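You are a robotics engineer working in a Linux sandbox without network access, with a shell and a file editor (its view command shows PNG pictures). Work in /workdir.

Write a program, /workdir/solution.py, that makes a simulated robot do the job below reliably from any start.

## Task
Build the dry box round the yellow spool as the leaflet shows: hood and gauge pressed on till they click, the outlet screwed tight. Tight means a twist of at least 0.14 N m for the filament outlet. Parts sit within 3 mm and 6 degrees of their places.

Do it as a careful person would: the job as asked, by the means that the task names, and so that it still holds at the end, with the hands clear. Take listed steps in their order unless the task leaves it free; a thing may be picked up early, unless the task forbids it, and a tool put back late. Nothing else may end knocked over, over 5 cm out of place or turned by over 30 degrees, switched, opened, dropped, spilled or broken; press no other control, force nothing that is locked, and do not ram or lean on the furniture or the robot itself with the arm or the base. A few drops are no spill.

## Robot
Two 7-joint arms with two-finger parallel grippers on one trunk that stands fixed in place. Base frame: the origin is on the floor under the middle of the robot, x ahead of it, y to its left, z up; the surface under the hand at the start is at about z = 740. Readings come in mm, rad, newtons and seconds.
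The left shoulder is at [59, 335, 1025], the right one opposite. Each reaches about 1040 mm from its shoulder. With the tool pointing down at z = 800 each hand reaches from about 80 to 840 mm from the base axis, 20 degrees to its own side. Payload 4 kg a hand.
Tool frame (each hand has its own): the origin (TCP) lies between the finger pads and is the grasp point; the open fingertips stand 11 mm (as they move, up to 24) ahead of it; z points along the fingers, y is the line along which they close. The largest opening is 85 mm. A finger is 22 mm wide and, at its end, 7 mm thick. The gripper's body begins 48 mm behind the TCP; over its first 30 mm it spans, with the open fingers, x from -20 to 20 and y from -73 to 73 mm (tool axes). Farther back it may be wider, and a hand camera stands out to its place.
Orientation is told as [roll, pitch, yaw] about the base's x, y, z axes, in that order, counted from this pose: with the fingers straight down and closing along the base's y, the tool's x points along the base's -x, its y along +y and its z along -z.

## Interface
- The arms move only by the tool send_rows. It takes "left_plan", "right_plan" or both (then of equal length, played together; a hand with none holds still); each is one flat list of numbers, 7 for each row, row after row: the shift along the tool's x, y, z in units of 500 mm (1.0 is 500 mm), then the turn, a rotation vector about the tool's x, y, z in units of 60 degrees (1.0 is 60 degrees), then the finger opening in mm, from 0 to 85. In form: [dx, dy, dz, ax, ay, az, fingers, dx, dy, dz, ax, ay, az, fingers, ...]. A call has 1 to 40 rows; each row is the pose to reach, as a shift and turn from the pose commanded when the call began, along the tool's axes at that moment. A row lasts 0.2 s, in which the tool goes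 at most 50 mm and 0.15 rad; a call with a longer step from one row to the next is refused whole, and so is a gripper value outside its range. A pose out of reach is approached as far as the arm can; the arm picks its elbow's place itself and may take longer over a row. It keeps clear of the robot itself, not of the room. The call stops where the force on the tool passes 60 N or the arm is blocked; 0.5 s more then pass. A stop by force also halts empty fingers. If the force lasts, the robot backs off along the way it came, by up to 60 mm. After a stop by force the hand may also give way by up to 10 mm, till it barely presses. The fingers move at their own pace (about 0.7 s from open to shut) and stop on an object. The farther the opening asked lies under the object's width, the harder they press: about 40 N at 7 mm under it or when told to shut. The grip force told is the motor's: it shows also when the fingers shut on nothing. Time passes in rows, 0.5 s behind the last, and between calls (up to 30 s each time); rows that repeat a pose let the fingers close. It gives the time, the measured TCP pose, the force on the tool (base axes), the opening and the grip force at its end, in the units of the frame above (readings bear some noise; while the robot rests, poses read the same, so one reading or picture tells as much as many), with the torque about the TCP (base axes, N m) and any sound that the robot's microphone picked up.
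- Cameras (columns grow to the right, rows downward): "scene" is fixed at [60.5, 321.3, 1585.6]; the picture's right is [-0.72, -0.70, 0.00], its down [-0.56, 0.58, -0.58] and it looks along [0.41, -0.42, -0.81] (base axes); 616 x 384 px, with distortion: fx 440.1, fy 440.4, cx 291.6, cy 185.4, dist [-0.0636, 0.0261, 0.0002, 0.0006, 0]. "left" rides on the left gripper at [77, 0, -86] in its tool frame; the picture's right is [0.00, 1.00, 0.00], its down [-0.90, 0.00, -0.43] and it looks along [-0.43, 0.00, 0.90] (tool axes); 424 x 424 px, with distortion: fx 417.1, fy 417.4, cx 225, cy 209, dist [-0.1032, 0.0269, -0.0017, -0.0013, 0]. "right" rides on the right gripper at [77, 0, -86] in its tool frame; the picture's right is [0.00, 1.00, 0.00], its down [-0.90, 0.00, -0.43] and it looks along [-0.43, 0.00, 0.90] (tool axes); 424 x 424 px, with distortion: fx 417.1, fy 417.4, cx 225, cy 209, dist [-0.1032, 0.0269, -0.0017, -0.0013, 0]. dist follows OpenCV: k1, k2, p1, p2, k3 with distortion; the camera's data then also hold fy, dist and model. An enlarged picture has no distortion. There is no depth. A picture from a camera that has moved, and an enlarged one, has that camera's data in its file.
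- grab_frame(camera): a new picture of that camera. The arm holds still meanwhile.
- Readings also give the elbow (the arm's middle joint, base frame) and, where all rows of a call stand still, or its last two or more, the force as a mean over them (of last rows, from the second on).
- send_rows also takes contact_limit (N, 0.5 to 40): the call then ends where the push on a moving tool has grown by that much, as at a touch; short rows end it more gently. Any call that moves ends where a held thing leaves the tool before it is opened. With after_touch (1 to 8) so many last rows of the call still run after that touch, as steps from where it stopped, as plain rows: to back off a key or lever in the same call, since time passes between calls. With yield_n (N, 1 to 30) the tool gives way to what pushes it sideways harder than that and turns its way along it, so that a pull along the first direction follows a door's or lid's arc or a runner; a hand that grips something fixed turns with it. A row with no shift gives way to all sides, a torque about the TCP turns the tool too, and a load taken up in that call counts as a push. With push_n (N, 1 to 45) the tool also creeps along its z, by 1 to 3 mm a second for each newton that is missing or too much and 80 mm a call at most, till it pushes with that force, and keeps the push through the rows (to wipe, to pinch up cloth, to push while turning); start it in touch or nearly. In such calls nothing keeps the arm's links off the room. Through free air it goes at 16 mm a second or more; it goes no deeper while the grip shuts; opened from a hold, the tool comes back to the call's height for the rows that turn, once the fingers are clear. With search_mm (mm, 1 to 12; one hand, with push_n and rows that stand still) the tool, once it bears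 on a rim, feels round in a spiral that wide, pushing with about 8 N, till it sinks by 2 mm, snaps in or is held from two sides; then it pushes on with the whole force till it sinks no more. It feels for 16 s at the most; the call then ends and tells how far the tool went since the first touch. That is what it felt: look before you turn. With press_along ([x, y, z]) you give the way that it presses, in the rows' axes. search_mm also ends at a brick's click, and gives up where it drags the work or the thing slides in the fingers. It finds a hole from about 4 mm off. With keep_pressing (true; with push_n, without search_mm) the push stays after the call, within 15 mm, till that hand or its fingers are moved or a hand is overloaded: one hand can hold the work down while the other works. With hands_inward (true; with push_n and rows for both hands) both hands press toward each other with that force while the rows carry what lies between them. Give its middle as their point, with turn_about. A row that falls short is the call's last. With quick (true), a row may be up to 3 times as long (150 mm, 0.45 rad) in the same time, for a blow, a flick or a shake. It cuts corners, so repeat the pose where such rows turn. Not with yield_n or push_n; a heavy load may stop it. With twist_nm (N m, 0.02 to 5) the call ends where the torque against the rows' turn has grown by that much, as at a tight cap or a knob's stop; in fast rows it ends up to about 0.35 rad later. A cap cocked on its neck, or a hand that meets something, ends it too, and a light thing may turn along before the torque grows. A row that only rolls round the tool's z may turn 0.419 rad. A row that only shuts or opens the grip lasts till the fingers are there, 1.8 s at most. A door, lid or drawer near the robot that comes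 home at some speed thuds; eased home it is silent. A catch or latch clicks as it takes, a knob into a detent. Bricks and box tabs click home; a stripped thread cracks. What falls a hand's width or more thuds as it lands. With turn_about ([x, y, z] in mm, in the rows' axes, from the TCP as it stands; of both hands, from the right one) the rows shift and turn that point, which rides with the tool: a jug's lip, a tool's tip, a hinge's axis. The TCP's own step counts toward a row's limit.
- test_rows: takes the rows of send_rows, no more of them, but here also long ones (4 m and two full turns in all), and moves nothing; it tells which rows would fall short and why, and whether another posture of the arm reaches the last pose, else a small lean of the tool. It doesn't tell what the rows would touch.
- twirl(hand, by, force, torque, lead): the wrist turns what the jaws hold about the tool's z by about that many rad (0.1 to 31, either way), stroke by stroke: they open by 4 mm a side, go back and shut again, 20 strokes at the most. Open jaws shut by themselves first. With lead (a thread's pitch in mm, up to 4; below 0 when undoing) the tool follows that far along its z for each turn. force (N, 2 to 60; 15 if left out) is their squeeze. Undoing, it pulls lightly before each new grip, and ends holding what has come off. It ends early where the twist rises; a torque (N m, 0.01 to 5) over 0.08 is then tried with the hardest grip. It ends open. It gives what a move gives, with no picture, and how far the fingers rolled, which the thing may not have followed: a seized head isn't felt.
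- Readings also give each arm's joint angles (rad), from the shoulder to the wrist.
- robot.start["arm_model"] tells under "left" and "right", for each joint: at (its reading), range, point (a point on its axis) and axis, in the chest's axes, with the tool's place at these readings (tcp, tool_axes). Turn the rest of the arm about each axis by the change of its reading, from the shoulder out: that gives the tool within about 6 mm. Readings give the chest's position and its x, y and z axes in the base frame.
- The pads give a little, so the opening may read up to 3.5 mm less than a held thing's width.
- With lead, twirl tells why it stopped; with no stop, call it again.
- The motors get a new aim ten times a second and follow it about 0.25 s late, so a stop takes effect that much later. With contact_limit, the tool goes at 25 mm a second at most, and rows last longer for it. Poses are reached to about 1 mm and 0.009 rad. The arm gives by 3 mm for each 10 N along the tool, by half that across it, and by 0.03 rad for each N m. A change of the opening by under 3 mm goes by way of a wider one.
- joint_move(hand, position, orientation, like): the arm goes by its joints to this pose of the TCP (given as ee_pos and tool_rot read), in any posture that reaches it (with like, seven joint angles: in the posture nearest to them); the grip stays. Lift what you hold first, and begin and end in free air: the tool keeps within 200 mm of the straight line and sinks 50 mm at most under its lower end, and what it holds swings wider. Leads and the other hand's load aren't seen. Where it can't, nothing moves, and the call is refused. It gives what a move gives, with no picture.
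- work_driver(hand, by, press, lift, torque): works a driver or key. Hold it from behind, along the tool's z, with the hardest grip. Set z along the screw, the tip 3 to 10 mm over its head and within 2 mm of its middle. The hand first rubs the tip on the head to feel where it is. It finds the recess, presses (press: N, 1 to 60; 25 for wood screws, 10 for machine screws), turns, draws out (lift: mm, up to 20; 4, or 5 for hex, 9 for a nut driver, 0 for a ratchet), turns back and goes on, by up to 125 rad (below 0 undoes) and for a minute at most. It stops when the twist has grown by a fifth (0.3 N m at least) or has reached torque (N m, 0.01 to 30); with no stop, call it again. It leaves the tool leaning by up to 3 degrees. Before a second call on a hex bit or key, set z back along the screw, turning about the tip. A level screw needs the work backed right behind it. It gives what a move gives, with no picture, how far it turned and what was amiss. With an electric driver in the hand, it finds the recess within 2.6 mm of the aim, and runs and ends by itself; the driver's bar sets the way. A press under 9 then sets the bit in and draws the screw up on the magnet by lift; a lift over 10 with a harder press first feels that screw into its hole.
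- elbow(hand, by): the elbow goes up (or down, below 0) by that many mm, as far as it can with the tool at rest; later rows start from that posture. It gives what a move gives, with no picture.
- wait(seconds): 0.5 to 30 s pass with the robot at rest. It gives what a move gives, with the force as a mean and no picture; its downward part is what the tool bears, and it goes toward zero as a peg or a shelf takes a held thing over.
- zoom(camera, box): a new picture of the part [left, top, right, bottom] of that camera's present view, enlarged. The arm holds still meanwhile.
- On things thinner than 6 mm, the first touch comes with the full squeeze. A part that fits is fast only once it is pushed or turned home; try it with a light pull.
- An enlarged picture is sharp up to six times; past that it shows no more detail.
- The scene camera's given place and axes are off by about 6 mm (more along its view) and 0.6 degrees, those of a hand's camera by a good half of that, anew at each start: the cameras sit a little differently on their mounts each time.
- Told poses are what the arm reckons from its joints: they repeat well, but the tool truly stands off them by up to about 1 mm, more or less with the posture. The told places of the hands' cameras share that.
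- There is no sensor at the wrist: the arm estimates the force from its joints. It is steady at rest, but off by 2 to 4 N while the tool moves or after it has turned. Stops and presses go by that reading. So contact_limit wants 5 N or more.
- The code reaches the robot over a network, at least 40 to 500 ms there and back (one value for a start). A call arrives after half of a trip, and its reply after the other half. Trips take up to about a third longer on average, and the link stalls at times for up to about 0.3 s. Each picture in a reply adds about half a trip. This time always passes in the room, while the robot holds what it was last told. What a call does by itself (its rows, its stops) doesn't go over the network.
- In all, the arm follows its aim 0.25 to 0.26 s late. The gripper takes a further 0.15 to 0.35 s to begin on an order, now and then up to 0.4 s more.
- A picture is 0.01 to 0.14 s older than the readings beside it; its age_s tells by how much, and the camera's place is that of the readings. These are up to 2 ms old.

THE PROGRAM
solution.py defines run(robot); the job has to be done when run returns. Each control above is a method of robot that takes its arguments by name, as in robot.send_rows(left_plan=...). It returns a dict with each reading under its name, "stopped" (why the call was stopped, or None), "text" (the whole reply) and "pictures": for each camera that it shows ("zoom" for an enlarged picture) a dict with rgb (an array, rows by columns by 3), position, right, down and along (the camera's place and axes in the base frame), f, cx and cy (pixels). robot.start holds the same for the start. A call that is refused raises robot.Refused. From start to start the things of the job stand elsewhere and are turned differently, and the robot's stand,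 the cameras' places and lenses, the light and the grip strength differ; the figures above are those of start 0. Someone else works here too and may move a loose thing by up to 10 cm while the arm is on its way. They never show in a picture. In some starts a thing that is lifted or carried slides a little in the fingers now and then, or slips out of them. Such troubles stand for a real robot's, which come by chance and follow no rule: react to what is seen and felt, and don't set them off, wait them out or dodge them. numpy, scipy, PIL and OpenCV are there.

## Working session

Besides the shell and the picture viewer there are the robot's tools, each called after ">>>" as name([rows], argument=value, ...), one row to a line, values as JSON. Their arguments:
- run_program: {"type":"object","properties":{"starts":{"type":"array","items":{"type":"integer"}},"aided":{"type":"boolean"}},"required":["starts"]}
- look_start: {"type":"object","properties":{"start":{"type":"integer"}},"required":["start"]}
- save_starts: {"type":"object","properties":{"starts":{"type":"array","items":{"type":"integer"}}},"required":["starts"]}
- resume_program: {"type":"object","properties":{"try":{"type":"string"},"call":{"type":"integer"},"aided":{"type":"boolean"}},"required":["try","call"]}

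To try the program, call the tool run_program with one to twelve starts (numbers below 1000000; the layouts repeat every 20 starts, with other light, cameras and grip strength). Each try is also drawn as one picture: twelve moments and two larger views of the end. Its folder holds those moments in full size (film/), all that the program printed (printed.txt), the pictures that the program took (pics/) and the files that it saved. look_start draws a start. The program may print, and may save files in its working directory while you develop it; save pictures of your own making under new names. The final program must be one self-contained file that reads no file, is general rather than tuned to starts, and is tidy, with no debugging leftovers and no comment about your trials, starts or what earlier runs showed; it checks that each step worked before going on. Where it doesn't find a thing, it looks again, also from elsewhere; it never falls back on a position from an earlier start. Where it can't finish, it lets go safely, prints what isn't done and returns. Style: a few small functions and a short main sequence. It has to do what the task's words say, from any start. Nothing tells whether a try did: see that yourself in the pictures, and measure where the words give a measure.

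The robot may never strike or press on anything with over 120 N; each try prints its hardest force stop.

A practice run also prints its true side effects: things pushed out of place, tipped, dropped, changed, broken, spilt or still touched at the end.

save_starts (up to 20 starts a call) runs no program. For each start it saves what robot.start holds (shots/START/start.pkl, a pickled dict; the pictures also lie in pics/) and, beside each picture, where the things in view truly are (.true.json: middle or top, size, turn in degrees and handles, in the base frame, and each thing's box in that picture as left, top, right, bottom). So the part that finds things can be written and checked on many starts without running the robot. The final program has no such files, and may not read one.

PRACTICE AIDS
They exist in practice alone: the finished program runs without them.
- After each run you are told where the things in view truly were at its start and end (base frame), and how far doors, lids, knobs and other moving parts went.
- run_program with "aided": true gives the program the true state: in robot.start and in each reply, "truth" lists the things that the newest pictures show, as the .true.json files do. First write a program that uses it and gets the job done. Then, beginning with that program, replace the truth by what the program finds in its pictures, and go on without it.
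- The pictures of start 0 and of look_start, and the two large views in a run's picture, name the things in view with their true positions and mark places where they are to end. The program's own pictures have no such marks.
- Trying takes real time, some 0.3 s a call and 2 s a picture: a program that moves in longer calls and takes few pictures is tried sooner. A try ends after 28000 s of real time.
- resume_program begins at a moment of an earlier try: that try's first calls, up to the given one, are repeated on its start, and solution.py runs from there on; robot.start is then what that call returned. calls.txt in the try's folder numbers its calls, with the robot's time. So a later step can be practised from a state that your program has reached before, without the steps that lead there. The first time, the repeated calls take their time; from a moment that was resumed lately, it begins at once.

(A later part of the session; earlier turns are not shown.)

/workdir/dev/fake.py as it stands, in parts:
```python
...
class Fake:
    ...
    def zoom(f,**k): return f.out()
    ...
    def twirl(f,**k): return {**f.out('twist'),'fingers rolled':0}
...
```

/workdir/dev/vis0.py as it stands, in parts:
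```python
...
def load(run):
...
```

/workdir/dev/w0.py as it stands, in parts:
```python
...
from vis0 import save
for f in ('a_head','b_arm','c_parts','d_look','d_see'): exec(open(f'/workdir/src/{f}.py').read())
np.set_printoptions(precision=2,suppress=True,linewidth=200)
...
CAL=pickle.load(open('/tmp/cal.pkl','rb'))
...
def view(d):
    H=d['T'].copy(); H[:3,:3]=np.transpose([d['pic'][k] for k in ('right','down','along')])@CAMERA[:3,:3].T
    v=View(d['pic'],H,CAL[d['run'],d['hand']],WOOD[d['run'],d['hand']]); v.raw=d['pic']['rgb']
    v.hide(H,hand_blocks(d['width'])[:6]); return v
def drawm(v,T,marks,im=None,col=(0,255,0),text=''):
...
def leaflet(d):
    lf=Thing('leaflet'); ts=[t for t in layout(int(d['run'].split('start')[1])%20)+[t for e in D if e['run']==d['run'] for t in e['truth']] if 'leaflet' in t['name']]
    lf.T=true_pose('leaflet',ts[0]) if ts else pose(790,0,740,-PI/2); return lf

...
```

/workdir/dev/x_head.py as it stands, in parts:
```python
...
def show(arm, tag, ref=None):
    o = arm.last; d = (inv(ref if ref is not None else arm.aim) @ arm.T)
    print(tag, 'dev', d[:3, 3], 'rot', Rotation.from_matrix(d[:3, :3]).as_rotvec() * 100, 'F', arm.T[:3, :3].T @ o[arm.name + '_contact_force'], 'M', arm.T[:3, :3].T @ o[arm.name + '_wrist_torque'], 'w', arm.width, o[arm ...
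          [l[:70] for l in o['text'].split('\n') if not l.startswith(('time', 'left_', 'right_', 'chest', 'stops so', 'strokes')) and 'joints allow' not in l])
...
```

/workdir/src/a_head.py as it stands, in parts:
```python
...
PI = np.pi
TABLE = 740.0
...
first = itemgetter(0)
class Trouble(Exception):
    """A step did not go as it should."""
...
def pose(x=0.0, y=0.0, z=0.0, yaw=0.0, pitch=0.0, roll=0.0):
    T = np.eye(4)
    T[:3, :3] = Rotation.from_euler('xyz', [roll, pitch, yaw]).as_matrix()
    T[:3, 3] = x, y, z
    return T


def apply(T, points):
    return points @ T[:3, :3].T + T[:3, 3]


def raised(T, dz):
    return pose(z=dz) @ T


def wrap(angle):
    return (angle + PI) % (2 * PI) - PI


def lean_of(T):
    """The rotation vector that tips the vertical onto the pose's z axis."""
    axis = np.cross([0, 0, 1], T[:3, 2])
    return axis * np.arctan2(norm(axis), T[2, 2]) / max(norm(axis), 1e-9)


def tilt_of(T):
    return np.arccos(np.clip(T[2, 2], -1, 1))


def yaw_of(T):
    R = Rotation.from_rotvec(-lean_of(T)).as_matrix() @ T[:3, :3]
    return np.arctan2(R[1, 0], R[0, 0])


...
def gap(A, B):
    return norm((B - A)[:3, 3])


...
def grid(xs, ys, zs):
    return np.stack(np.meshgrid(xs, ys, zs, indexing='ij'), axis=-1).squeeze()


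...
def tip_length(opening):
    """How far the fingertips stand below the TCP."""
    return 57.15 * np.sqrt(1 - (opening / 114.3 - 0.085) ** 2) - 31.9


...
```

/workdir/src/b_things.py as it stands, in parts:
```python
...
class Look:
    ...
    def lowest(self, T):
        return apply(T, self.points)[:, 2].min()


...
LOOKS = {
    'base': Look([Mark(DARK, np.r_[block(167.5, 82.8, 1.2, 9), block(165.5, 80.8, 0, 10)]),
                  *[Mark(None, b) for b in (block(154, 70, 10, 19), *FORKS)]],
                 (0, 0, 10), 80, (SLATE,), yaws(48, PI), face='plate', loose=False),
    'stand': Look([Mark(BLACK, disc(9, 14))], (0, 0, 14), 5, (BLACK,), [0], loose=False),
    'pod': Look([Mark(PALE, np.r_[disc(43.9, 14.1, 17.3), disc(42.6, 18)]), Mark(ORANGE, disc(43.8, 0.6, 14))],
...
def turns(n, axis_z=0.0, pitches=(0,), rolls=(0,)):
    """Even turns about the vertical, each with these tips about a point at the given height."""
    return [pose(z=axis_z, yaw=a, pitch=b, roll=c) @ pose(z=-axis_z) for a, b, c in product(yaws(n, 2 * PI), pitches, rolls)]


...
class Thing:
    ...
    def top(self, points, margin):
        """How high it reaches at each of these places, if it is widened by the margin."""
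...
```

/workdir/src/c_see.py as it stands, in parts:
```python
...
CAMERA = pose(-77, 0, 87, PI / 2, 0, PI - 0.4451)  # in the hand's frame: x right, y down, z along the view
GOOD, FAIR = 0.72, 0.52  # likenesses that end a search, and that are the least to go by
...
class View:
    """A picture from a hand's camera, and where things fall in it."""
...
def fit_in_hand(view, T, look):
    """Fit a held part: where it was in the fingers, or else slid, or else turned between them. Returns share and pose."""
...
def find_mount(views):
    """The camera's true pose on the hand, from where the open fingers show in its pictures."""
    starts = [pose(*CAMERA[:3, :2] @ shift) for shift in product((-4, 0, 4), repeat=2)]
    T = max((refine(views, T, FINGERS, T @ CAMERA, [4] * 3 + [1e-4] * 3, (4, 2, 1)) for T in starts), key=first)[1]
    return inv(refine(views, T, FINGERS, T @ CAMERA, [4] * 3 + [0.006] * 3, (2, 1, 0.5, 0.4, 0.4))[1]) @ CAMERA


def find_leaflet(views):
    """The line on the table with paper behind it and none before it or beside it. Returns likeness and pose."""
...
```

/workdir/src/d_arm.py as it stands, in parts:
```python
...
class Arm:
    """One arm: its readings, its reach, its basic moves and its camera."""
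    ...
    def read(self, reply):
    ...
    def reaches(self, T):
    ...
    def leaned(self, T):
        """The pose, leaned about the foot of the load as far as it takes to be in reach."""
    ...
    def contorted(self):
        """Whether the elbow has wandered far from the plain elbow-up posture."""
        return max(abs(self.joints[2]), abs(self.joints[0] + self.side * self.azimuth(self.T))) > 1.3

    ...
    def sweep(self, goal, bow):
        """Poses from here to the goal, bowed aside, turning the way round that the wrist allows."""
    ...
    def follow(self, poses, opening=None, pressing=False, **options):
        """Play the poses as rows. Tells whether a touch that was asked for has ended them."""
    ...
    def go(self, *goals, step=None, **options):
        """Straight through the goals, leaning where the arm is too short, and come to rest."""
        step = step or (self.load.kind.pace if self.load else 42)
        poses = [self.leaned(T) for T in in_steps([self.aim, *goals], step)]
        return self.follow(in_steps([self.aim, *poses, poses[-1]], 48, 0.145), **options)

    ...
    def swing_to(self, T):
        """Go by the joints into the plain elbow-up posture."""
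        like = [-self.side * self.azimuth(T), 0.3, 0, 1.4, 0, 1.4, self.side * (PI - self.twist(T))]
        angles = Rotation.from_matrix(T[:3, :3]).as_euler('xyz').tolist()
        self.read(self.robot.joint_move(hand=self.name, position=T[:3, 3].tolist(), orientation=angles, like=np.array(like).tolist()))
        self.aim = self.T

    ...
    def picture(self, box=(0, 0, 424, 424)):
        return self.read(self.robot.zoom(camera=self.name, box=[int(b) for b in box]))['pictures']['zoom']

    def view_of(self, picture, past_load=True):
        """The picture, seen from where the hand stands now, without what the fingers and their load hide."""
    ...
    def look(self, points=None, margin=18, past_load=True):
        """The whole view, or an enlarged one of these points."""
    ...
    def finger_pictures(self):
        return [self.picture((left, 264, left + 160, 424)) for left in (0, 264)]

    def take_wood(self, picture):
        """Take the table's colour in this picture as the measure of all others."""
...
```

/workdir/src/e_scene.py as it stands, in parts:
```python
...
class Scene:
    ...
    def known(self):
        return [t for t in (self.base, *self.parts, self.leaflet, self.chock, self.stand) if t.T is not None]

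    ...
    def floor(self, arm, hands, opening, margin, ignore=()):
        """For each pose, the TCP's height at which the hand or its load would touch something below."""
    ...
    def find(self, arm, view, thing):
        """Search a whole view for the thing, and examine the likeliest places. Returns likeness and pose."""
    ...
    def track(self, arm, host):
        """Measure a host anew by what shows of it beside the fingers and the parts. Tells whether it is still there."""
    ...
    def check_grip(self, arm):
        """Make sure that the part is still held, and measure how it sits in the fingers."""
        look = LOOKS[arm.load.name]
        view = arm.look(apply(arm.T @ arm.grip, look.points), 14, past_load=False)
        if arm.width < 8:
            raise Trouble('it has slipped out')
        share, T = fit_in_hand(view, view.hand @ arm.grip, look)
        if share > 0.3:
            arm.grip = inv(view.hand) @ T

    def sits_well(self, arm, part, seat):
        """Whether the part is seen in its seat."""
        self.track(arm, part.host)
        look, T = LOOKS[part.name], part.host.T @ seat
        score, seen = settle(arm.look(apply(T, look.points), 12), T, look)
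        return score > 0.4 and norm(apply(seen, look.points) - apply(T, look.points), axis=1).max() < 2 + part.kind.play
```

```bash
cd /workdir/src; cat > f_job.py <<'E'
# ---------------------------------------------------------------- choosing holds, seats and ways

@dataclass
class Hold:
    """A way to take a part."""
    cost: float
    arm: Arm
    hand: np.ndarray    # the hand's pose
    grip: np.ndarray    # the part's pose in the hand
    width: float        # between the pads
    final: bool         # whether the part can be fitted from this hold, or only set aside


class Planner:
    def __init__(self, scene, arms):
        self.scene, self.arms = scene, arms

    def cost(self, arm, hand, opening, ignore):
        """How awkward it is for this arm to come down to this pose."""
        stretch, twist, crowded = arm.stretch(hand), arm.twist(hand), 0
        if not arm.reaches(hand):
            return 2000
        for margin, penalty in ((30, 15), (18, 40), (10, 100), (2, 1000)):
            if self.scene.floor(arm, [hand], opening, margin, ignore)[0] < hand[2, 3]:
                break
            crowded += penalty
        return (crowded + 0.6 * max(0, stretch - 630) + 3 * max(0, 280 - stretch) + 100 * tilt_of(hand)
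                + 200 * max(0, 0.5 - min(twist, 2 * PI - twist)) + 2 * abs(twist - arm.twist(arm.T)))

    def best_seat(self, arm, part, grip):
        """The cost and the pose, in the host's frame, of the handiest free seat."""
        built, options = self.scene.built(), []
        for seat in part.seats:
            if all(gap(seat, p.seat) > 1 for p in built if p.name == part.name):
                hand = part.host.T @ seat @ inv(grip)
                strokes = (0, -PI / 4, -PI / 2) if part.name == 'outlet' else (0,)
                cost = max(self.cost(arm, hand @ pose(yaw=a), part.kind.release, [part, *built]) for a in strokes)
                options.append((cost + self.later_cost(part, part.host.T @ seat), seat))
        return min(options, key=first)

    def later_cost(self, part, T):
        """How far the arms would have to stretch for what goes onto this part, with it at T."""
        return sum(min(max(0, a.stretch(raised(T @ p.seats[0], 40)) - 640, a.stretch(raised(p.T, 40)) - 680) for a in self.arms)
                   for p in self.scene.parts if p.host is part and p.T is not None)

    def free_place(self, arm, part, grip, width):
        """The cost and the pose of a place where the part would stand clear of the rest, and upright if it can."""
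        if part.name == 'spool':
            places = [raised(self.scene.chock.T, part.kind.rest) @ turn for turn in part.kind.turns]
        else:
            spots = grid(np.arange(350, 600, 30), np.arange(-240, 250, 30), TABLE).reshape(-1, 3)
            crowded = sum(penalty * (t.top(spots, margin + 0.25 * (t.kind.size[2] + part.kind.size[0] - 44)) > 0)
                          for t in self.scene.known() if t is not part for margin, penalty in ((35, 2000), (55, 300), (80, 60)))
            spot = spots[np.argmin(crowded + norm(spots - part.T[:3, 3], axis=1))]
            lies = turns(12, pitches=(0, -PI / 2, PI / 2) if tilt_of(part.T) > 1.9 else (0,))
            places = [pose(*spot) @ raised(L, -LOOKS[part.name].lowest(L) * (tilt_of(L) > 1)) for L in lies]
        ignore = [part, self.scene.chock] if part.name == 'spool' else [part]
        return min(((self.cost(arm, T @ inv(grip), width + 12, ignore) + 200 * (tilt_of(T) > 1), T) for T in places), key=first)

    def holds(self, part, arms, final):
        """The plain holds of a part, or the slanted and crosswise ones that get it out of a tight or fallen place."""
        kind, slants = part.kind, (0, -0.3, 0.3, -0.6, 0.6, -0.8, 0.8, -0.96, 0.96)
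        ways = [(pose(*kind.grasp, side), kind.width) for side in ((0, PI) if part.name == 'hood' else (0,))]
        if not final and kind.size[2] < 40:
            ways = [(slant @ pose(*kind.grasp), kind.width) for slant in turns(1, 15, slants)]
            if part.name == 'roller':
                ways += [(pose(yaw=PI / 2) @ slant @ pose(z=26), 64) for slant in turns(1, 13, slants[:5])]
        for arm, (local, width) in product(arms, ways):
            grip = inv(local)
            placing = (self.best_seat(arm, part, grip)[0] + 12 * abs(yaw_of(local)) if final else
                       self.free_place(arm, part, grip, width)[0] * 0.8 + 90)
            for turn in kind.turns if placing < 600 else ():
                hand = part.T @ turn @ local
                if tilt_of(hand) < 1.15:
                    yield Hold(placing + self.cost(arm, hand, width + 17, [part]), arm, hand, grip, width, final)

    def hold(self, part, arms):
        holds = list(self.holds(part, arms, True))
        if all(h.cost > 200 for h in holds):
            holds += self.holds(part, arms, False)
        if all(h.cost >= 1000 for h in holds):
            raise Trouble('no hand can take it')
        return min(holds, key=lambda h: h.cost)

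    def route(self, arm, goal):
        """The way to the goal. A load goes low and round other things; an empty hand goes over them."""
        aside, options = np.cross((goal - arm.aim)[:3, 3], [0, 0, 1]), []
        low, high = sorted((arm.aim[2, 3], goal[2, 3]))
        for bow in (0, -0.1, 0.1, -0.2, 0.2, -0.35, 0.35) if arm.load else (0,):
            way = arm.sweep(goal, bow * aside)
            z = self.scene.floor(arm, way, arm.opening, 22 if arm.load else 70) + 14
            z = np.max([z, np.r_[z[1:], z[-1]], np.r_[z[0], z[:-1]]], axis=0)
            z = np.minimum(np.maximum.accumulate(z), np.maximum.accumulate(z[::-1])[::-1])
            way[:, 2, 3] = np.maximum(z, low if arm.load else high)
            astray = bow and any(arm.stretch(T) < 290 or T[0, 3] < 230 or T[1, 3] > 300 or not arm.reaches(T) for T in way[3:-3])
            options.append((np.mean(way[:, 2, 3] - low + 50) * (1 + 2.7 * bow ** 2) + 1000 * astray, way))
        return min(options, key=first)[1]

    def host_views(self, arm, part, hover):
        """From where the camera sees the host past the part in the hand, the handiest first."""
        offsets = {'spool': [(0, -75, 30), (0, 75, 30)], 'hood': [(-45, 0, 0), (-55, -40, 0), (-55, 40, 0)]}
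        views = [hover @ pose(*offset) for offset in offsets.get(part.name, [(0, 0, 35), (-20, 50, 60), (-20, -50, 60)])]
        return sorted(views, key=lambda H: self.cost(arm, H, arm.width, self.scene.built()) // (20 if part.name == 'spool' else 500))


# ---------------------------------------------------------------- the job

class Job:
    def __init__(self, robot):
        self.robot, self.scene = robot, Scene()
        self.arms = [Arm(robot, 'right'), Arm(robot, 'left')]
        self.planner = Planner(self.scene, self.arms)

    # ---- moving about and looking round

    def travel(self, arm, goal):
        for other in self.arms:
            if other is not arm and goal is not arm.parking:
                self.park(other)
        near = norm((goal - arm.aim)[:2, 3]) < 35 and norm((goal - arm.aim)[:3, :3]) < 0.4
        arm.go(*([] if near else self.planner.route(arm, goal)), goal)
        if gap(arm.T, arm.leaned(goal)) > 12:
            raise Trouble(f'the {arm.name} hand fell short')

    def park(self, arm):
        if gap(arm.T, arm.parking) > 20:
            self.travel(arm, arm.parking)
        if arm.contorted():
            arm.swing_to(arm.parking)

    def get_ready(self):
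        """Find out how each camera sits and what the table looks like to it, then where everything stands."""
        scene, views = self.scene, []
        for arm in self.arms:
            arm.go(raised(arm.aim, max(0, 1100 - arm.T[2, 3])))
            arm.swing_to(arm.parking)
        for arm in self.arms:
            fingers = arm.finger_pictures()
            for vantage in arm.vantages[:2]:
                self.travel(arm, vantage)
                whole = arm.picture()
                if vantage is arm.vantages[0]:
                    arm.take_wood(whole)
                views.append(arm.view_of(whole))
                fingers += arm.finger_pictures()
            arm.mount = find_mount([View(p, np.eye(4), CAMERA, arm.wood) for p in fingers])
        scene.leaflet.T = find_leaflet(views)[1]
        self.survey([scene.base, *scene.parts], [scene.stand])
        scene.chock.T = next(pose(*p.T[:2, 3], TABLE, yaw_of(p.T)) for p in scene.parts if p.name == 'spool')

    def survey(self, needed, optional=()):
        """Look for these things from one vantage after another, till each has been seen well."""
        scores = dict.fromkeys([*needed, *optional], FAIR)
        arms = sorted(self.arms, key=lambda a: -gap(a.T, a.parking))
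        for k, arm in [(k, a) for group in ((1, 0), (2, 3, 4)) for a in arms for k in group]:
            wanted = [t for t in (scores if k < 2 else needed) if scores[t] < (GOOD if k < 2 else FAIR + 0.05)]
            if not wanted:
                return
            self.travel(arm, arm.vantages[k])
            view = arm.look()
            for thing in wanted:
                score, T = self.scene.find(arm, view, thing)
                if score > scores[thing]:
                    scores[thing], thing.T = score, T
        for thing in needed:
            if scores[thing] == FAIR:
                raise Trouble(f'the {thing.name} is nowhere to be seen')

    # ---- taking a part and putting it down

    def approach(self, part):
        """Close in on the part, looking from high up and from near, until it is right under a hand."""
        arms, near = self.arms, False
        for _ in range(10):
            hold = self.planner.hold(part, arms)
            arm, before, (x, y, z) = hold.arm, part.T, hold.hand[:3, 3]
            if arm.contorted() and not near:
                self.park(arm)
            high = pose(x, y, max(z + 130, 1000), yaw_of(hold.hand)) @ pose(x=-30)
            self.travel(arm, hold.hand @ pose(z=65) if near else high)
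            found = self.scene.spot(arm, part)
            if not found and not near:
                self.survey([part])
            if not found or gap(part.T, before) > 15:
                arms, near = self.arms, False
            elif near:
                return self.planner.hold(part, arms)
            else:
                arms, near = [arm], True
        raise Trouble('it could not be closed in on')

    def pick(self, part):
        hold = self.approach(part)
        arm, hand = hold.arm, hold.hand
        if norm((hand - arm.aim)[:3, :3]) > 0.2:
            self.travel(arm, hand @ pose(z=65))
        arm.go(hand @ pose(z=50), hand @ pose(z=24), step=8, opening=hold.width + 17)
        if arm.go(hand, step=6, contact_limit=10) and gap(arm.T, hand) > 2.5:
            raise Trouble('the fingers met something on the way to it')
        arm.fingers(0)
        if abs(arm.width - hold.width) > 3.5:
            raise Trouble('the fingers missed it')
        arm.load, arm.grip = part, hold.grip
        arm.go(raised(arm.aim, 16), step=8)
        self.scene.check_grip(arm)
        return hold

    def lower(self, arm, part, target, entry):
        """Creep down until the part clicks or bears. Returns how far it stands above the target."""
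        hand = target @ inv(arm.grip)
        arm.go(raised(hand, entry + 3), step=12)
        arm.go(raised(hand, entry))
        rest, arm.heard = arm.lift_force, []
        while True:
            arm.follow([raised(arm.aim, -part.kind.creep * k) for k in (0.5, 1, 1, 1)], pressing=True)
            proud, lag = arm.T[2, 3] - hand[2, 3], arm.T[2, 3] - arm.aim[2, 3]
            push = max(5.0, part.kind.click * (proud < 2.5))
            if 'snap' in arm.heard or arm.lift_force - rest > push or lag > 1.3 * push or proud < -8:
                return proud

    def let_go(self, arm, opening):
        arm.follow([raised(arm.aim, (arm.T - arm.aim)[2, 3] * k) for k in (0.4, 0.8)], pressing=True)
        arm.fingers(opening, pressing=True)
        arm.load.T, arm.load, arm.grip = arm.T @ arm.grip, None, np.eye(4)

    def withdraw(self, arm):
        arm.go(arm.aim @ pose(z=45), step=15)
        arm.go(raised(arm.aim, 35), opening=85)

    def set_aside(self, arm):
        """Stand the part in the hand on a free spot, to be taken afresh."""
        place = self.planner.free_place(arm, arm.load, arm.grip, arm.width)[1]
        self.travel(arm, raised(place, 22) @ inv(arm.grip))
        self.scene.check_grip(arm)
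        self.lower(arm, arm.load, place, 6)
        self.let_go(arm, arm.width + 12)
        self.withdraw(arm)

    def back_off(self):
        """After a mishap: put down what is still held, open the fingers and draw back."""
        for arm in self.arms:
            if arm.opening < 85:
                arm.aim = arm.T
                arm.fingers(arm.opening)
                if arm.load and arm.width > 8:
                    return self.set_aside(arm)
                if arm.load:
                    arm.load.T = pose(*arm.T[:2, 3], TABLE + arm.load.kind.rest, yaw_of(arm.T @ arm.grip))
                    arm.load, arm.grip = None, np.eye(4)
                arm.fingers(min(84, arm.width + 14))
                self.withdraw(arm)

    # ---- fitting a part

    def line_up(self, arm, part):
        """Carry the part to its host and measure both. Returns the seat in the host's frame."""
        host, misses = part.host, 0
        for _ in range(6):
            seat, before = self.planner.best_seat(arm, part, arm.grip)[1], host.T
            views = self.planner.host_views(arm, part, raised(host.T @ seat, part.kind.over) @ inv(arm.grip))
            self.travel(arm, views[misses % len(views)])
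            self.scene.check_grip(arm)
            if self.scene.track(arm, host):
                if gap(host.T, before) < 6:
                    return seat
            elif not self.scene.spot(arm, host) or gap(host.T, before) < 6:
                misses += 1
                if misses == 3:
                    break
        self.set_aside(arm)
        self.survey([host])
        raise Trouble(f'the {host.name} was not where it had been')

    def insert(self, arm, part):
        """Set the part into its seat, which it is told by its click or by its height. Returns that seat."""
        kind = part.kind
        for nudge in (0, 0, 1, -1):
            seat = self.line_up(arm, part)
            arm.grip = pose(x=nudge) @ arm.grip
            target = part.host.T @ seat
            hover = raised(target, kind.over) @ inv(arm.grip)
            arm.go(raised(hover, max(0, (arm.aim - hover)[2, 3])), hover)
            touched = kind.over > 60 and arm.go(raised(hover, 45 - kind.over), step=10, contact_limit=8)
            if not touched:
                if not nudge:
                    self.scene.check_grip(arm)
                proud = self.lower(arm, part, target, kind.entry)
                if 'snap' in arm.heard if kind.click else -4 < proud < kind.play:
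                    return seat
            arm.go(hover, step=12)
        raise Trouble('it does not go into its place')

    def press_hood(self, arm, hood):
        """Push the hood home again by its handle, after its catch has let go."""
        hands = [hood.T @ pose(4.5, 0, 200 + tip_length(0)) @ turn for turn in turns(4)]
        hand = min(hands, key=lambda H: self.planner.cost(arm, H, 0, self.scene.built()))
        self.travel(arm, raised(hand, 60))
        self.scene.track(arm, hood)
        arm.fingers(0)
        self.lower(arm, hood, hand, 10)
        self.withdraw(arm)
        if 'snap' not in arm.heard:
            raise Trouble('the hood does not click again')

    def screw_tight(self, arm, outlet):
        """Turn the outlet in short strokes, which keep the fingers off the hood's handle, until the twist stops them."""
        for _ in range(22):
            start = outlet.T @ pose(z=34.5, yaw=-0.05)
            if gap(arm.aim, start) > 20:
                self.travel(arm, raised(start, 50))
                self.scene.track(arm, outlet.host)
                arm.go(raised(outlet.T @ pose(z=34.5, yaw=-0.05), 25), opening=38)
                continue
            arm.go(start, step=8, opening=38)
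            reply = arm.read(self.robot.twirl(hand=arm.name, by=1.45, force=8.0, torque=0.18, lead=1.5))
            arm.aim = arm.T
            if 'twist' in reply['text'] and reply['fingers rolled'] < 0.3:
                return self.withdraw(arm)
        raise Trouble('it does not get tight')

    def fit(self, part):
        for _ in range(4):
            hold = self.pick(part)
            if hold.final:
                break
            self.set_aside(hold.arm)
        else:
            raise Trouble('it still stands awkwardly')
        arm = hold.arm
        seat = self.insert(arm, part)
        if part.name == 'outlet':  # its thread is started while it is still held
            arm.follow([raised(arm.aim @ pose(yaw=-a), -a / 4) for a in np.linspace(0, PI / 2, 13)], pressing=True)
        self.let_go(arm, part.kind.release)
        if part.name == 'outlet':
            part.seat = seat
            return self.screw_tight(arm, part)
        self.withdraw(arm)
        if not part.kind.click and not self.scene.sits_well(arm, part, seat):
            self.travel(arm, arm.aim @ pose(25, 30, 30))
            if not self.scene.sits_well(arm, part, seat):
                raise Trouble('it is not seen in its place')
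        part.seat = seat

    def build(self, part):
        for _ in range(7):
            try:
                self.back_off()
                return self.fit(part)
            except (Trouble, self.robot.Refused) as trouble:
                print(f'Trouble with the {part.name}: {trouble}')
                part.seat = None
        raise Trouble(f'the {part.name} is not fitted')

    def clear_hands(self):
        for _ in range(3):
            try:
                self.back_off()
                for arm in self.arms:
                    self.park(arm)
                return
            except (Trouble, self.robot.Refused) as trouble:
                print(f'Trouble in clearing the hands: {trouble}')


def run(robot):
    job = Job(robot)
    try:
        job.get_ready()
        for part in job.scene.parts:
            job.build(part)
        print('The dry box is built.')
    except (Trouble, robot.Refused) as trouble:
        print(f'Not done: {trouble}. Still to fit:', ', '.join(p.name for p in job.scene.parts if p.seat is None))
    job.clear_hands()
E
cat > z_log.py <<'E'


# ================================================================ development log
import pickle, time, traceback
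NAMES = {'base': 'dry box base', 'pod': 'desiccant pod', 'roller': 'spool roller', 'spool': 'small filament spool', 'hood': 'dry box hood',
         'gauge': 'humidity gauge', 'outlet': 'filament outlet', 'leaflet': 'dry box leaflet', 'chock': 'spool chock', 'stand': 'outlet stand'}
HALF = {'base': 20, 'pod': 9, 'roller': 13, 'spool': 70, 'hood': 100, 'gauge': 9.5, 'outlet': 14, 'leaflet': 133, 'stand': 7, 'chock': 13}
DATA, LOG, JL, SPY = [], [], [], []
np.set_printoptions(suppress=True, linewidth=200, precision=1)
def log(*a): LOG.append(f'{SPY[0].n:4d} {SPY[0].now:6.1f} ' + ' '.join(str(x) for x in a))
def err(name, T, frame=np.eye(4)):
    if T is None: return 'none'
    c = apply(T, np.array([0, 0, HALF[name]])); ts = [t for t in SPY[0].truth if t['name'] == NAMES[name]]
    s = f'{np.round(c).astype(int)} yaw {np.degrees(yaw_of(T)):.0f} tilt {np.degrees(tilt_of(T)):.0f}'
    if not ts: return s
    t = min(ts, key=lambda t: norm(t['centre'] - c)); dy = np.degrees(wrap(2 * (yaw_of(T) - np.radians(t['yaw'] + 90 * (name == 'roller')))) / 2)
    return s + f" ERR {(c - t['centre']) @ frame[:3, :3]} {'' if name in ('pod', 'gauge', 'outlet', 'stand') else round(dy, 1)} truetilt {t['tilt']}"
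def traced(cls, name, show):
    f = getattr(cls, name) if cls else globals()[name]
    def g(*a, **k):
        out = f(*a, **k); show(a, out); return out
    setattr(cls, name, g) if cls else globals().__setitem__(name, g)
def keep(a, view):
    arm = a[0]; DATA.append(dict(n=SPY[0].n, hand=arm.name, T=arm.T, width=arm.width, load=arm.load and arm.load.name, grip=arm.grip, pic=a[1], truth=SPY[0].truth,
                                 mount=arm.mount, wood=arm.wood, things=[(t.name, t.T, t.seat) for t in SPY[0].job.scene.known()]))
LAST = {}
traced(Arm, 'view_of', keep)
traced(Job, '__init__', lambda a, o: setattr(SPY[0], 'job', a[0]))
traced(None, 'refine', lambda a, o: LAST.update(refine=o))
traced(None, 'settle', lambda a, o: LAST.update(settle=o))
traced(None, 'fit_in_hand', lambda a, o: LAST.update(hand=o))
traced(None, 'find_mount', lambda a, o: log('mount', (inv(CAMERA) @ o)[:3, 3], Rotation.from_matrix((inv(CAMERA) @ o)[:3, :3]).as_rotvec() * 1000, 'share %.2f' % LAST['refine'][0]))
traced(None, 'find_leaflet', lambda a, o: log('leaflet %.2f' % o[0], err('leaflet', o[1] @ pose(y=96))))
traced(Scene, 'examine', lambda a, o: log('   examine', a[2].name, '%.2f' % o[0], err(a[2].name, o[1])))
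traced(Scene, 'track', lambda a, o: log('   track', a[2].name, o, '%.2f' % LAST['refine'][0], err(a[2].name, LAST['refine'][1], a[1].T)))
traced(Scene, 'check_grip', lambda a, o: log('   grip %.2f' % LAST['hand'][0], a[1].grip[:3, 3], 'lean', np.degrees(lean_of(a[1].grip))[:2], 'w', a[1].width, err(a[1].load.name, a[1].T @ a[1].grip, a[1].T).partition('ERR')[2]))
traced(Scene, 'sits_well', lambda a, o: log('SITS', a[2].name, o, '%.2f' % LAST['settle'][0], (inv(a[2].host.T @ a[3]) @ LAST['settle'][1])[:3, 3], err(a[2].name, a[2].host.T @ a[3])))
traced(Job, 'survey', lambda a, o: log('SURVEY done'))
traced(Job, 'lower', lambda a, o: log('  LOWER', a[2].name, 'proud', round(o, 1), 'F', a[1].lift_force, 'lag', (a[1].T - a[1].aim)[:3, 3], a[1].heard, 'stretch', round(a[1].stretch(a[1].T))))
traced(Job, 'approach', lambda a, o: log('PICK', a[1].name, o.arm.name, np.round(o.hand[:3, 3]), 'twist', round(o.arm.twist(o.hand), 2), 'lean', round(tilt_of(o.hand), 2), 'cost', round(o.cost), o.final))
_print = print
def print(*a): log('PRINT', *a); _print(*a)
class Spy:
    def __init__(s, robot): s.r = robot; s.start = robot.start; s.Refused = robot.Refused; s.now = 0; s.n = 0; s.truth = []; SPY.append(s)
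    def __getattr__(s, name):
        def f(**k):
            o = getattr(s.r, name)(**k); s.now = o.get('time', s.now); s.n += 1
            if name == 'zoom': s.truth = o.get('truth', [])
            odd = [l[:110] for l in o['text'].split('\n') if not l.startswith(('time', 'left_', 'right_', 'chest', 'stops so', 'strokes')) and 'joints allow' not in l]
            if name != 'zoom':
                h = 'left' if 'left' in str(k) else 'right'
                JL.append(f"{s.n} {name[:5]} {h[0]} {np.round(o[h + '_ee_pos']).astype(int)} {np.round(o[h + '_tool_rot'], 2).tolist()} q {np.round(o[h + '_joint angles'], 2).tolist()} w {o[h + '_gripper_width']} F {o[h + '_contact_force']}")
                if odd: log('      ', name, odd, o[h + '_ee_pos'])
            elif 'heard' in o['text']: log('      ', name, [l for l in odd if 'heard' in l])
            return o
        return f
_run = run
def run(robot):
    t0 = time.time()
    try: _run(Spy(robot))
    except Exception: traceback.print_exc(); LOG.append(traceback.format_exc())
    finally:
        pickle.dump(DATA, open('data.pkl', 'wb')); open('log.txt', 'w').write('\n'.join(LOG) + '\n'); open('joints.txt', 'w').write('\n'.join(JL) + '\n'); _print('real', round(time.time() - t0), 'pics', len(DATA))
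E
cat > ../mk.sh <<'E'
#!/bin/sh
# mk.sh [log]: put solution.py together
cd /workdir/src; cat a_head.py b_things.py c_see.py d_arm.py e_scene.py f_job.py > ../solution.py
for f in "$@"; do cat $f >> ../solution.py; done
python -m py_compile ../solution.py; wc -l ../solution.py
E
chmod +x ../mk.sh; ../mk.sh z_log.py
cd ../dev; sed -i "s/for f in ('a_head','b_arm','c_parts','d_look','d_see')/for f in ('a_head','b_things','c_see','d_arm','e_scene','f_job')/; s/v.hide(H,hand_blocks(d\['width'\])\[:6\])/v.hide(H,[Mark(None,b) for b in hand_blocks(d['width'])[:6]])/" w0.py
cat > w18.py <<'E'
exec(open('/workdir/dev/w0.py').read())
for run in sorted({d['run'] for d in D if d['run']<'03'}):
    out=[]
    for h in('left','right'):
        M=find_mount([View(d['pic'],np.eye(4),CAMERA,WOOD[run,h]) for d in D if (d['run'],d['hand'],d['tag'])==(run,h,'fingers')]); E=inv(CAL[run,h])@M
        out+=[E[:3,3],Rotation.from_matrix(E[:3,:3]).as_rotvec()*1e3]
    ds=[d for d in D if d['run']==run and d['tag']=='survey' and d['i']<16]; s,T=find_leaflet([view(d) for d in ds]); X=leaflet(ds[0]).T
    print(run[9:],*out,'leaflet %.2f'%s,(inv(X)@T)[:2,3],'%.2f'%wrap(yaw_of(T)-yaw_of(X)))
E
python w18.py
```

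```text
1227 ../solution.py
0 [-0.01  0.09 -0.03] [ 0.74  0.09 -0.02] [-0.02  0.07 -0.03] [ 0.61  0.12 -0.12] leaflet 0.69 [ 3.14 -2.46] -0.01
13 [-0.02  0.05 -0.02] [ 0.41  0.14 -0.06] [-0.02  0.05 -0.02] [ 0.45  0.16 -0.03] leaflet 0.63 [-0.94  5.21] -0.02
3 [ 0.01  0.01 -0.  ] [ 0.1  -0.1   0.02] [ 0.03  0.03 -0.02] [ 0.16 -0.22  0.07] leaflet 0.71 [-2.84  5.8 ] 0.01
1 [ 0.02  0.03 -0.01] [ 0.37 -0.16  0.09] [-0.01  0.04 -0.01] [ 0.3   0.09 -0.06] leaflet 0.60 [0.87 2.92] -0.01
10 [-0.04  0.    0.  ] [ 0.    0.29 -0.14] [-0.01  0.01  0.  ] [ 0.09  0.05 -0.05] leaflet 0.66 [-18.74   2.29] -0.03
11 [ 0.04  0.01 -0.  ] [ 0.06 -0.26  0.08] [ 0.01 -0.02  0.01] [-0.23 -0.09  0.03] leaflet 0.72 [-3.02  0.71] -0.01
12 [-0.02 -0.01  0.  ] [-0.14  0.14 -0.08] [-0.02 -0.02  0.01] [-0.24  0.11 -0.16] leaflet 0.58 [-10. -60.] -0.06
14 [-0.01 -0.   -0.  ] [-0.05  0.09  0.01] [-0.    0.01 -0.01] [0.09 0.02 0.01] leaflet 0.76 [3.38 2.93] 0.00
2 [-0.04  0.03 -0.01] [ 0.26  0.24 -0.13] [-0.    0.04 -0.01] [ 0.39 -0.   -0.02] leaflet 0.67 [2.06 6.08] -0.02
4 [0.05 0.01 0.  ] [ 0.05 -0.34  0.22] [-0.01 -0.03  0.01] [-0.22  0.09 -0.  ] leaflet 0.73 [2.5  2.95] 0.01
5 [ 0.02  0.01 -0.  ] [ 0.01 -0.12  0.09] [ 0.01  0.03 -0.01] [ 0.29 -0.09  0.05] leaflet 0.64 [23.12  1.87] 0.00
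6 [-0.04  0.    0.01] [ 0.03  0.28 -0.17] [-0.01  0.03 -0.01] [ 0.24  0.03 -0.07] leaflet 0.72 [-1.22  2.36] 0.00
7 [ 0.01  0.02 -0.  ] [ 0.18 -0.08  0.03] [-0.03  0.    0.  ] [ 0.08  0.21 -0.09] leaflet 0.61 [13.32 -0.25] 0.00
8 [0.01 0.   0.  ] [ 0.03 -0.05  0.01] [-0.02  0.01 -0.  ] [ 0.11  0.14 -0.1 ] leaflet 0.77 [-3.39  3.93] -0.00
9 [ 0.05  0.03 -0.01] [ 0.31 -0.34  0.15] [-0.01  0.01 -0.01] [ 0.12  0.04 -0.02] leaflet 0.73 [ 4.61 -1.22] -0.01
```

>>> run_program(starts=[1,2,5,7], aided=true)

```text
start 1: the program ran to its end; ended at 9 s after 5 calls; force stops 0; side effects: none; picture: runs/033_start1/film.png
truly, at the start (base frame, mm): dry box base middle [433.0, -3.0, 760.0], turned -98.0 degrees; spool roller middle [348.0, 153.0, 753.0], turned -79.0 degrees; spool roller middle [352.0, 285.0, 753.0], turned -95.0 degrees; desiccant pod middle [432.0, -282.0, 749.0], turned -86.0 degrees; small filament spool middle [590.0, 192.0, 817.0], turned -13.0 degrees; dry box hood middle [551.0, -147.0, 840.0], turned 93.0 degrees; humidity gauge middle [345.0, -260.0, 749.0], turned -96.0 degrees; filament outlet middle [335.0, 48.0, 754.0], turned 71.0 degrees; spool chock middle [590.0, 192.0, 753.0], turned -13.0 degrees; dry box leaflet middle [813.0, -94.0, 873.0], turned -93.0 degrees; outlet stand middle [325.0, -30.0, 747.0], turned -90.0 degrees; red motor lead middle [449.0, -450.0, 743.0]
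truly, at the end (base frame, mm): dry box base middle [433.0, -3.0, 760.0], turned -98.0 degrees; spool roller middle [348.0, 153.0, 753.0], turned -79.0 degrees; spool roller middle [352.0, 285.0, 753.0], turned -95.0 degrees; desiccant pod middle [432.0, -282.0, 749.0], turned -86.0 degrees; small filament spool middle [590.0, 192.0, 817.0], turned -13.0 degrees; dry box hood middle [551.0, -147.0, 840.0], turned 93.0 degrees; humidity gauge middle [345.0, -260.0, 749.0], turned -96.0 degrees; filament outlet middle [335.0, 48.0, 754.0], turned 71.0 degrees; red plug middle [325.0, -476.0, 746.0], turned 90.0 degrees; green plug middle [361.0, -619.0, 746.0], turned 0.0 degrees; red plug middle [325.0, -424.0, 746.0], turned 90.0 degrees; red motor lead middle [449.0, -450.0, 743.0]; green plug middle [309.0, -619.0, 746.0], turned 0.0 degrees; stepper driver unit middle [460.0, -715.0, 757.0], turned -90.0 degrees; green motor lead middle [335.0, -744.0, 743.0]; motor test rig middle [560.0, -715.0, 776.0], turned -90.0 degrees
Traceback (most recent call last):
  File "solution.py", line 1224, in run
    try: _run(Spy(robot))
         ~~~~^^^^^^^^^^^^
  File "solution.py", line 1158, in run
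    job.get_ready()
    ~~~~~~~~~~~~~^^
  File "solution.py", line 928, in get_ready
    fingers = arm.finger_pictures()
  File "solution.py", line 674, in finger_pictures
    return [self.picture((left, 264, left + 160, 424)) for left in (0, 264)]
            ~~~~~~~~~~~~^^^^^^^^^^^^^^^^^^^^^^^^^^^^^^
  File "solution.py", line 651, in picture
    return self.read(self.robot.zoom(camera=self.name, box=[int(b) for b in box]))['pictures']['zoom']
           ~~~~~~~~~^^^^^^^^^^^^^^^^^^^^^^^^^^^^^^^^^^^^^^^^^^^^^^^^^^^^^^^^^^^^^^
  File "solution.py", line 553, in read
    roll, pitch, yaw = reply[f'{self.name}_tool_rot']
                       ~~~~~^^^^^^^^^^^^^^^^^^^^^^^^^
KeyError: 'right_tool_rot'
real 10 pics 0

start 2: the program ran to its end; ended at 8 s after 5 calls; force stops 0; side effects: none; picture: runs/033_start2/film.png
truly, at the start (base frame, mm): dry box base middle [519.0, -28.0, 760.0], turned -93.0 degrees; spool roller middle [365.0, 57.0, 753.0], turned -106.0 degrees; spool roller middle [524.0, 233.0, 753.0], turned -63.0 degrees; desiccant pod middle [669.0, -34.0, 749.0], turned -88.0 degrees; small filament spool middle [595.0, 139.0, 817.0], turned -18.0 degrees; dry box hood middle [514.0, -245.0, 840.0], turned -100.0 degrees; humidity gauge middle [410.0, -263.0, 749.0], turned -172.0 degrees; filament outlet middle [433.0, -17.0, 754.0], turned -174.0 degrees; outlet stand middle [375.0, -80.0, 747.0], turned -90.0 degrees; spool chock middle [595.0, 139.0, 753.0], turned -18.0 degrees; dry box leaflet middle [844.0, -42.0, 873.0], turned -83.0 degrees; red motor lead middle [499.0, -500.0, 743.0]; red plug middle [375.0, -474.0, 746.0], turned 90.0 degrees
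truly, at the end (base frame, mm): dry box base middle [519.0, -28.0, 760.0], turned -93.0 degrees; spool roller middle [365.0, 57.0, 753.0], turned -106.0 degrees; spool roller middle [524.0, 233.0, 753.0], turned -63.0 degrees; desiccant pod middle [669.0, -34.0, 749.0], turned -88.0 degrees; small filament spool middle [595.0, 139.0, 817.0], turned -18.0 degrees; dry box hood middle [514.0, -245.0, 840.0], turned -100.0 degrees; humidity gauge middle [410.0, -263.0, 749.0], turned -172.0 degrees; red plug middle [375.0, -526.0, 746.0], turned 90.0 degrees; red plug middle [375.0, -474.0, 746.0], turned 90.0 degrees; red motor lead middle [499.0, -500.0, 743.0]; green plug middle [359.0, -669.0, 746.0], turned 0.0 degrees; green plug middle [411.0, -669.0, 746.0], turned 0.0 degrees; stepper driver unit middle [510.0, -765.0, 757.0], turned -90.0 degrees
Traceback (most recent call last):
  File "solution.py", line 1224, in run
    try: _run(Spy(robot))
         ~~~~^^^^^^^^^^^^
  File "solution.py", line 1158, in run
    job.get_ready()
    ~~~~~~~~~~~~~^^
  File "solution.py", line 928, in get_ready
    fingers = arm.finger_pictures()
  File "solution.py", line 674, in finger_pictures
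    return [self.picture((left, 264, left + 160, 424)) for left in (0, 264)]
            ~~~~~~~~~~~~^^^^^^^^^^^^^^^^^^^^^^^^^^^^^^
  File "solution.py", line 651, in picture
    return self.read(self.robot.zoom(camera=self.name, box=[int(b) for b in box]))['pictures']['zoom']
           ~~~~~~~~~^^^^^^^^^^^^^^^^^^^^^^^^^^^^^^^^^^^^^^^^^^^^^^^^^^^^^^^^^^^^^^
  File "solution.py", line 553, in read
    roll, pitch, yaw = reply[f'{self.name}_tool_rot']
                       ~~~~~^^^^^^^^^^^^^^^^^^^^^^^^^
KeyError: 'right_tool_rot'
real 9 pics 0

start 5: the program ran to its end; ended at 8 s after 5 calls; force stops 0; side effects: none; picture: runs/033_start5/film.png
truly, at the start (base frame, mm): dry box base middle [588.0, -30.0, 760.0], turned 81.0 degrees; spool roller middle [355.0, 73.0, 753.0], turned -125.0 degrees; spool roller middle [469.0, 128.0, 753.0], turned -65.0 degrees; desiccant pod middle [451.0, 36.0, 749.0], turned -152.0 degrees; small filament spool middle [578.0, 247.0, 817.0], turned -30.0 degrees; dry box hood middle [640.0, -320.0, 840.0], turned 114.0 degrees; humidity gauge middle [362.0, -270.0, 749.0], turned 61.0 degrees; filament outlet middle [434.0, -300.0, 754.0], turned 166.0 degrees; spool chock middle [578.0, 247.0, 753.0], turned -30.0 degrees; outlet stand middle [325.0, -30.0, 747.0], turned -90.0 degrees; red motor lead middle [449.0, -450.0, 743.0]; dry box leaflet middle [800.0, 41.0, 873.0], turned -82.0 degrees; red plug middle [325.0, -424.0, 746.0], turned 90.0 degrees
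truly, at the end (base frame, mm): dry box base middle [588.0, -30.0, 760.0], turned 81.0 degrees; spool roller middle [355.0, 73.0, 753.0], turned -125.0 degrees; spool roller middle [469.0, 128.0, 753.0], turned -65.0 degrees; desiccant pod middle [451.0, 36.0, 749.0], turned -152.0 degrees; small filament spool middle [578.0, 247.0, 817.0], turned -30.0 degrees; dry box hood middle [640.0, -320.0, 840.0], turned 114.0 degrees; humidity gauge middle [362.0, -270.0, 749.0], turned 61.0 degrees; filament outlet middle [434.0, -300.0, 754.0], turned 166.0 degrees; red plug middle [325.0, -476.0, 746.0], turned 90.0 degrees; green plug middle [361.0, -620.0, 746.0], turned 0.0 degrees; red plug middle [325.0, -424.0, 746.0], turned 90.0 degrees; red motor lead middle [449.0, -450.0, 743.0]; green plug middle [309.0, -620.0, 746.0], turned 0.0 degrees; stepper driver unit middle [460.0, -715.0, 757.0], turned -90.0 degrees; green motor lead middle [335.0, -744.0, 743.0]; motor test rig middle [560.0, -715.0, 776.0], turned -90.0 degrees
Traceback (most recent call last):
  File "solution.py", line 1224, in run
    try: _run(Spy(robot))
         ~~~~^^^^^^^^^^^^
  File "solution.py", line 1158, in run
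    job.get_ready()
    ~~~~~~~~~~~~~^^
  File "solution.py", line 928, in get_ready
    fingers = arm.finger_pictures()
  File "solution.py", line 674, in finger_pictures
    return [self.picture((left, 264, left + 160, 424)) for left in (0, 264)]
            ~~~~~~~~~~~~^^^^^^^^^^^^^^^^^^^^^^^^^^^^^^
  File "solution.py", line 651, in picture
    return self.read(self.robot.zoom(camera=self.name, box=[int(b) for b in box]))['pictures']['zoom']
           ~~~~~~~~~^^^^^^^^^^^^^^^^^^^^^^^^^^^^^^^^^^^^^^^^^^^^^^^^^^^^^^^^^^^^^^
  File "solution.py", line 553, in read
    roll, pitch, yaw = reply[f'{self.name}_tool_rot']
                       ~~~~~^^^^^^^^^^^^^^^^^^^^^^^^^
KeyError: 'right_tool_rot'
real 10 pics 0

start 7: the program ran to its end; ended at 20 s after 5 calls; force stops 0; side effects: none; picture: runs/033_start7/film.png
truly, at the start (base frame, mm): dry box base middle [551.0, 34.0, 760.0], turned -83.0 degrees; spool roller middle [417.0, 112.0, 753.0], turned -98.0 degrees; spool roller middle [527.0, 297.0, 753.0], turned -106.0 degrees; desiccant pod middle [650.0, -162.0, 749.0], turned -143.0 degrees; small filament spool middle [641.0, 253.0, 817.0], turned -52.0 degrees; dry box hood middle [608.0, -283.0, 840.0], turned -150.0 degrees; humidity gauge middle [436.0, 36.0, 749.0], turned -45.0 degrees; filament outlet middle [673.0, -77.0, 754.0], turned 126.0 degrees; outlet stand middle [425.0, -30.0, 747.0], turned -90.0 degrees; spool chock middle [641.0, 253.0, 753.0], turned -52.0 degrees; dry box leaflet middle [856.0, 10.0, 873.0], turned -89.0 degrees
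truly, at the end (base frame, mm): dry box base middle [551.0, 34.0, 760.0], turned -83.0 degrees; spool roller middle [417.0, 112.0, 753.0], turned -98.0 degrees; spool roller middle [527.0, 297.0, 753.0], turned -106.0 degrees; desiccant pod middle [650.0, -162.0, 749.0], turned -143.0 degrees; small filament spool middle [641.0, 253.0, 817.0], turned -52.0 degrees; dry box hood middle [608.0, -283.0, 840.0], turned -150.0 degrees; humidity gauge middle [436.0, 36.0, 749.0], turned -45.0 degrees; red plug middle [425.0, -476.0, 746.0], turned 90.0 degrees; green plug middle [409.0, -620.0, 746.0], turned 0.0 degrees; red plug middle [425.0, -424.0, 746.0], turned 90.0 degrees; green plug middle [461.0, -620.0, 746.0], turned 0.0 degrees; red motor lead middle [549.0, -450.0, 743.0]; green motor lead middle [435.0, -744.0, 743.0]; stepper driver unit middle [560.0, -715.0, 757.0], turned -90.0 degrees
Traceback (most recent call last):
  File "solution.py", line 1224, in run
    try: _run(Spy(robot))
         ~~~~^^^^^^^^^^^^
  File "solution.py", line 1158, in run
    job.get_ready()
    ~~~~~~~~~~~~~^^
  File "solution.py", line 928, in get_ready
    fingers = arm.finger_pictures()
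  File "solution.py", line 674, in finger_pictures
    return [self.picture((left, 264, left + 160, 424)) for left in (0, 264)]
            ~~~~~~~~~~~~^^^^^^^^^^^^^^^^^^^^^^^^^^^^^^
  File "solution.py", line 651, in picture
    return self.read(self.robot.zoom(camera=self.name, box=[int(b) for b in box]))['pictures']['zoom']
           ~~~~~~~~~^^^^^^^^^^^^^^^^^^^^^^^^^^^^^^^^^^^^^^^^^^^^^^^^^^^^^^^^^^^^^^
  File "solution.py", line 553, in read
    roll, pitch, yaw = reply[f'{self.name}_tool_rot']
                       ~~~~~^^^^^^^^^^^^^^^^^^^^^^^^^
KeyError: 'right_tool_rot'
real 20 pics 0
```

```bash
cd /workdir/src; python - <<'E'
s=open('d_arm.py').read()
s=s.replace("return self.read(self.robot.zoom(camera=self.name, box=[int(b) for b in box]))['pictures']['zoom']","return self.robot.zoom(camera=self.name, box=[int(b) for b in box])['pictures']['zoom']")
open('d_arm.py','w').write(s)
s=open('e_scene.py').read()
old=s[s.index("        view = arm.look(apply(arm.T @ arm.grip"):s.index("    def sits_well")]
s=s.replace(old,'''        view = arm.look(apply(arm.T @ arm.grip, look.points), 14, past_load=False)
        share, T = fit_in_hand(view, view.hand @ arm.grip, look)
        if share > 0.3:
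            arm.grip = inv(view.hand) @ T
        else:
            arm.fingers(0)
        if arm.width < 8:
            raise Trouble('it has slipped out')

''')
open('e_scene.py','w').write(s)
E
../mk.sh z_log.py
```

```text
1229 ../solution.py
```

>>> run_program(starts=[1], aided=true)

```text
start 1: the program ran to its end; ended at 923 s after 358 calls; force stops 0; side effects: none; picture: runs/034_start1/film.png
truly, at the start (base frame, mm): dry box base middle [433.0, -3.0, 760.0], turned -98.0 degrees; spool roller middle [348.0, 153.0, 753.0], turned -79.0 degrees; spool roller middle [352.0, 285.0, 753.0], turned -95.0 degrees; desiccant pod middle [432.0, -282.0, 749.0], turned -86.0 degrees; small filament spool middle [590.0, 192.0, 817.0], turned -13.0 degrees; dry box hood middle [551.0, -147.0, 840.0], turned 93.0 degrees; humidity gauge middle [345.0, -260.0, 749.0], turned -96.0 degrees; filament outlet middle [335.0, 48.0, 754.0], turned 71.0 degrees; spool chock middle [590.0, 192.0, 753.0], turned -13.0 degrees; dry box leaflet middle [813.0, -94.0, 873.0], turned -93.0 degrees; outlet stand middle [325.0, -30.0, 747.0], turned -90.0 degrees; red motor lead middle [449.0, -450.0, 743.0]
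truly, at the end (base frame, mm): dry box base middle [434.0, -3.0, 760.0], turned -98.0 degrees; spool roller middle [439.0, 39.0, 774.0], turned -98.0 degrees; spool roller middle [428.0, -45.0, 774.0], turned 82.0 degrees; desiccant pod middle [434.0, -2.0, 759.0], turned -81.0 degrees; small filament spool middle [434.0, -3.0, 841.0], turned -98.0 degrees; dry box hood middle [387.0, -146.0, 789.0], turned 67.0 degrees; humidity gauge middle [345.0, -260.0, 749.0], turned -96.0 degrees; filament outlet middle [335.0, 48.0, 754.0], turned 71.0 degrees; red plug middle [325.0, -476.0, 746.0], turned 90.0 degrees; green plug middle [361.0, -619.0, 746.0], turned 0.0 degrees; red plug middle [325.0, -424.0, 746.0], turned 90.0 degrees; red motor lead middle [449.0, -450.0, 743.0]; green plug middle [309.0, -619.0, 746.0], turned 0.0 degrees; stepper driver unit middle [460.0, -715.0, 757.0], turned -90.0 degrees; green motor lead middle [335.0, -744.0, 743.0]; motor test rig middle [560.0, -715.0, 776.0], turned -90.0 degrees
Trouble with the hood: stopped in row 10 (right hand): the held thing left the tool
Trouble with the hood: the hood is nowhere to be seen
Trouble with the hood: the hood is nowhere to be seen
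Trouble with the hood: the hood is nowhere to be seen
Trouble with the hood: the hood is nowhere to be seen
Trouble with the hood: the hood is nowhere to be seen
Trouble with the hood: the hood is nowhere to be seen
Not done: the hood is not fitted. Still to fit: hood, gauge, outlet
real 1010 pics 143
```

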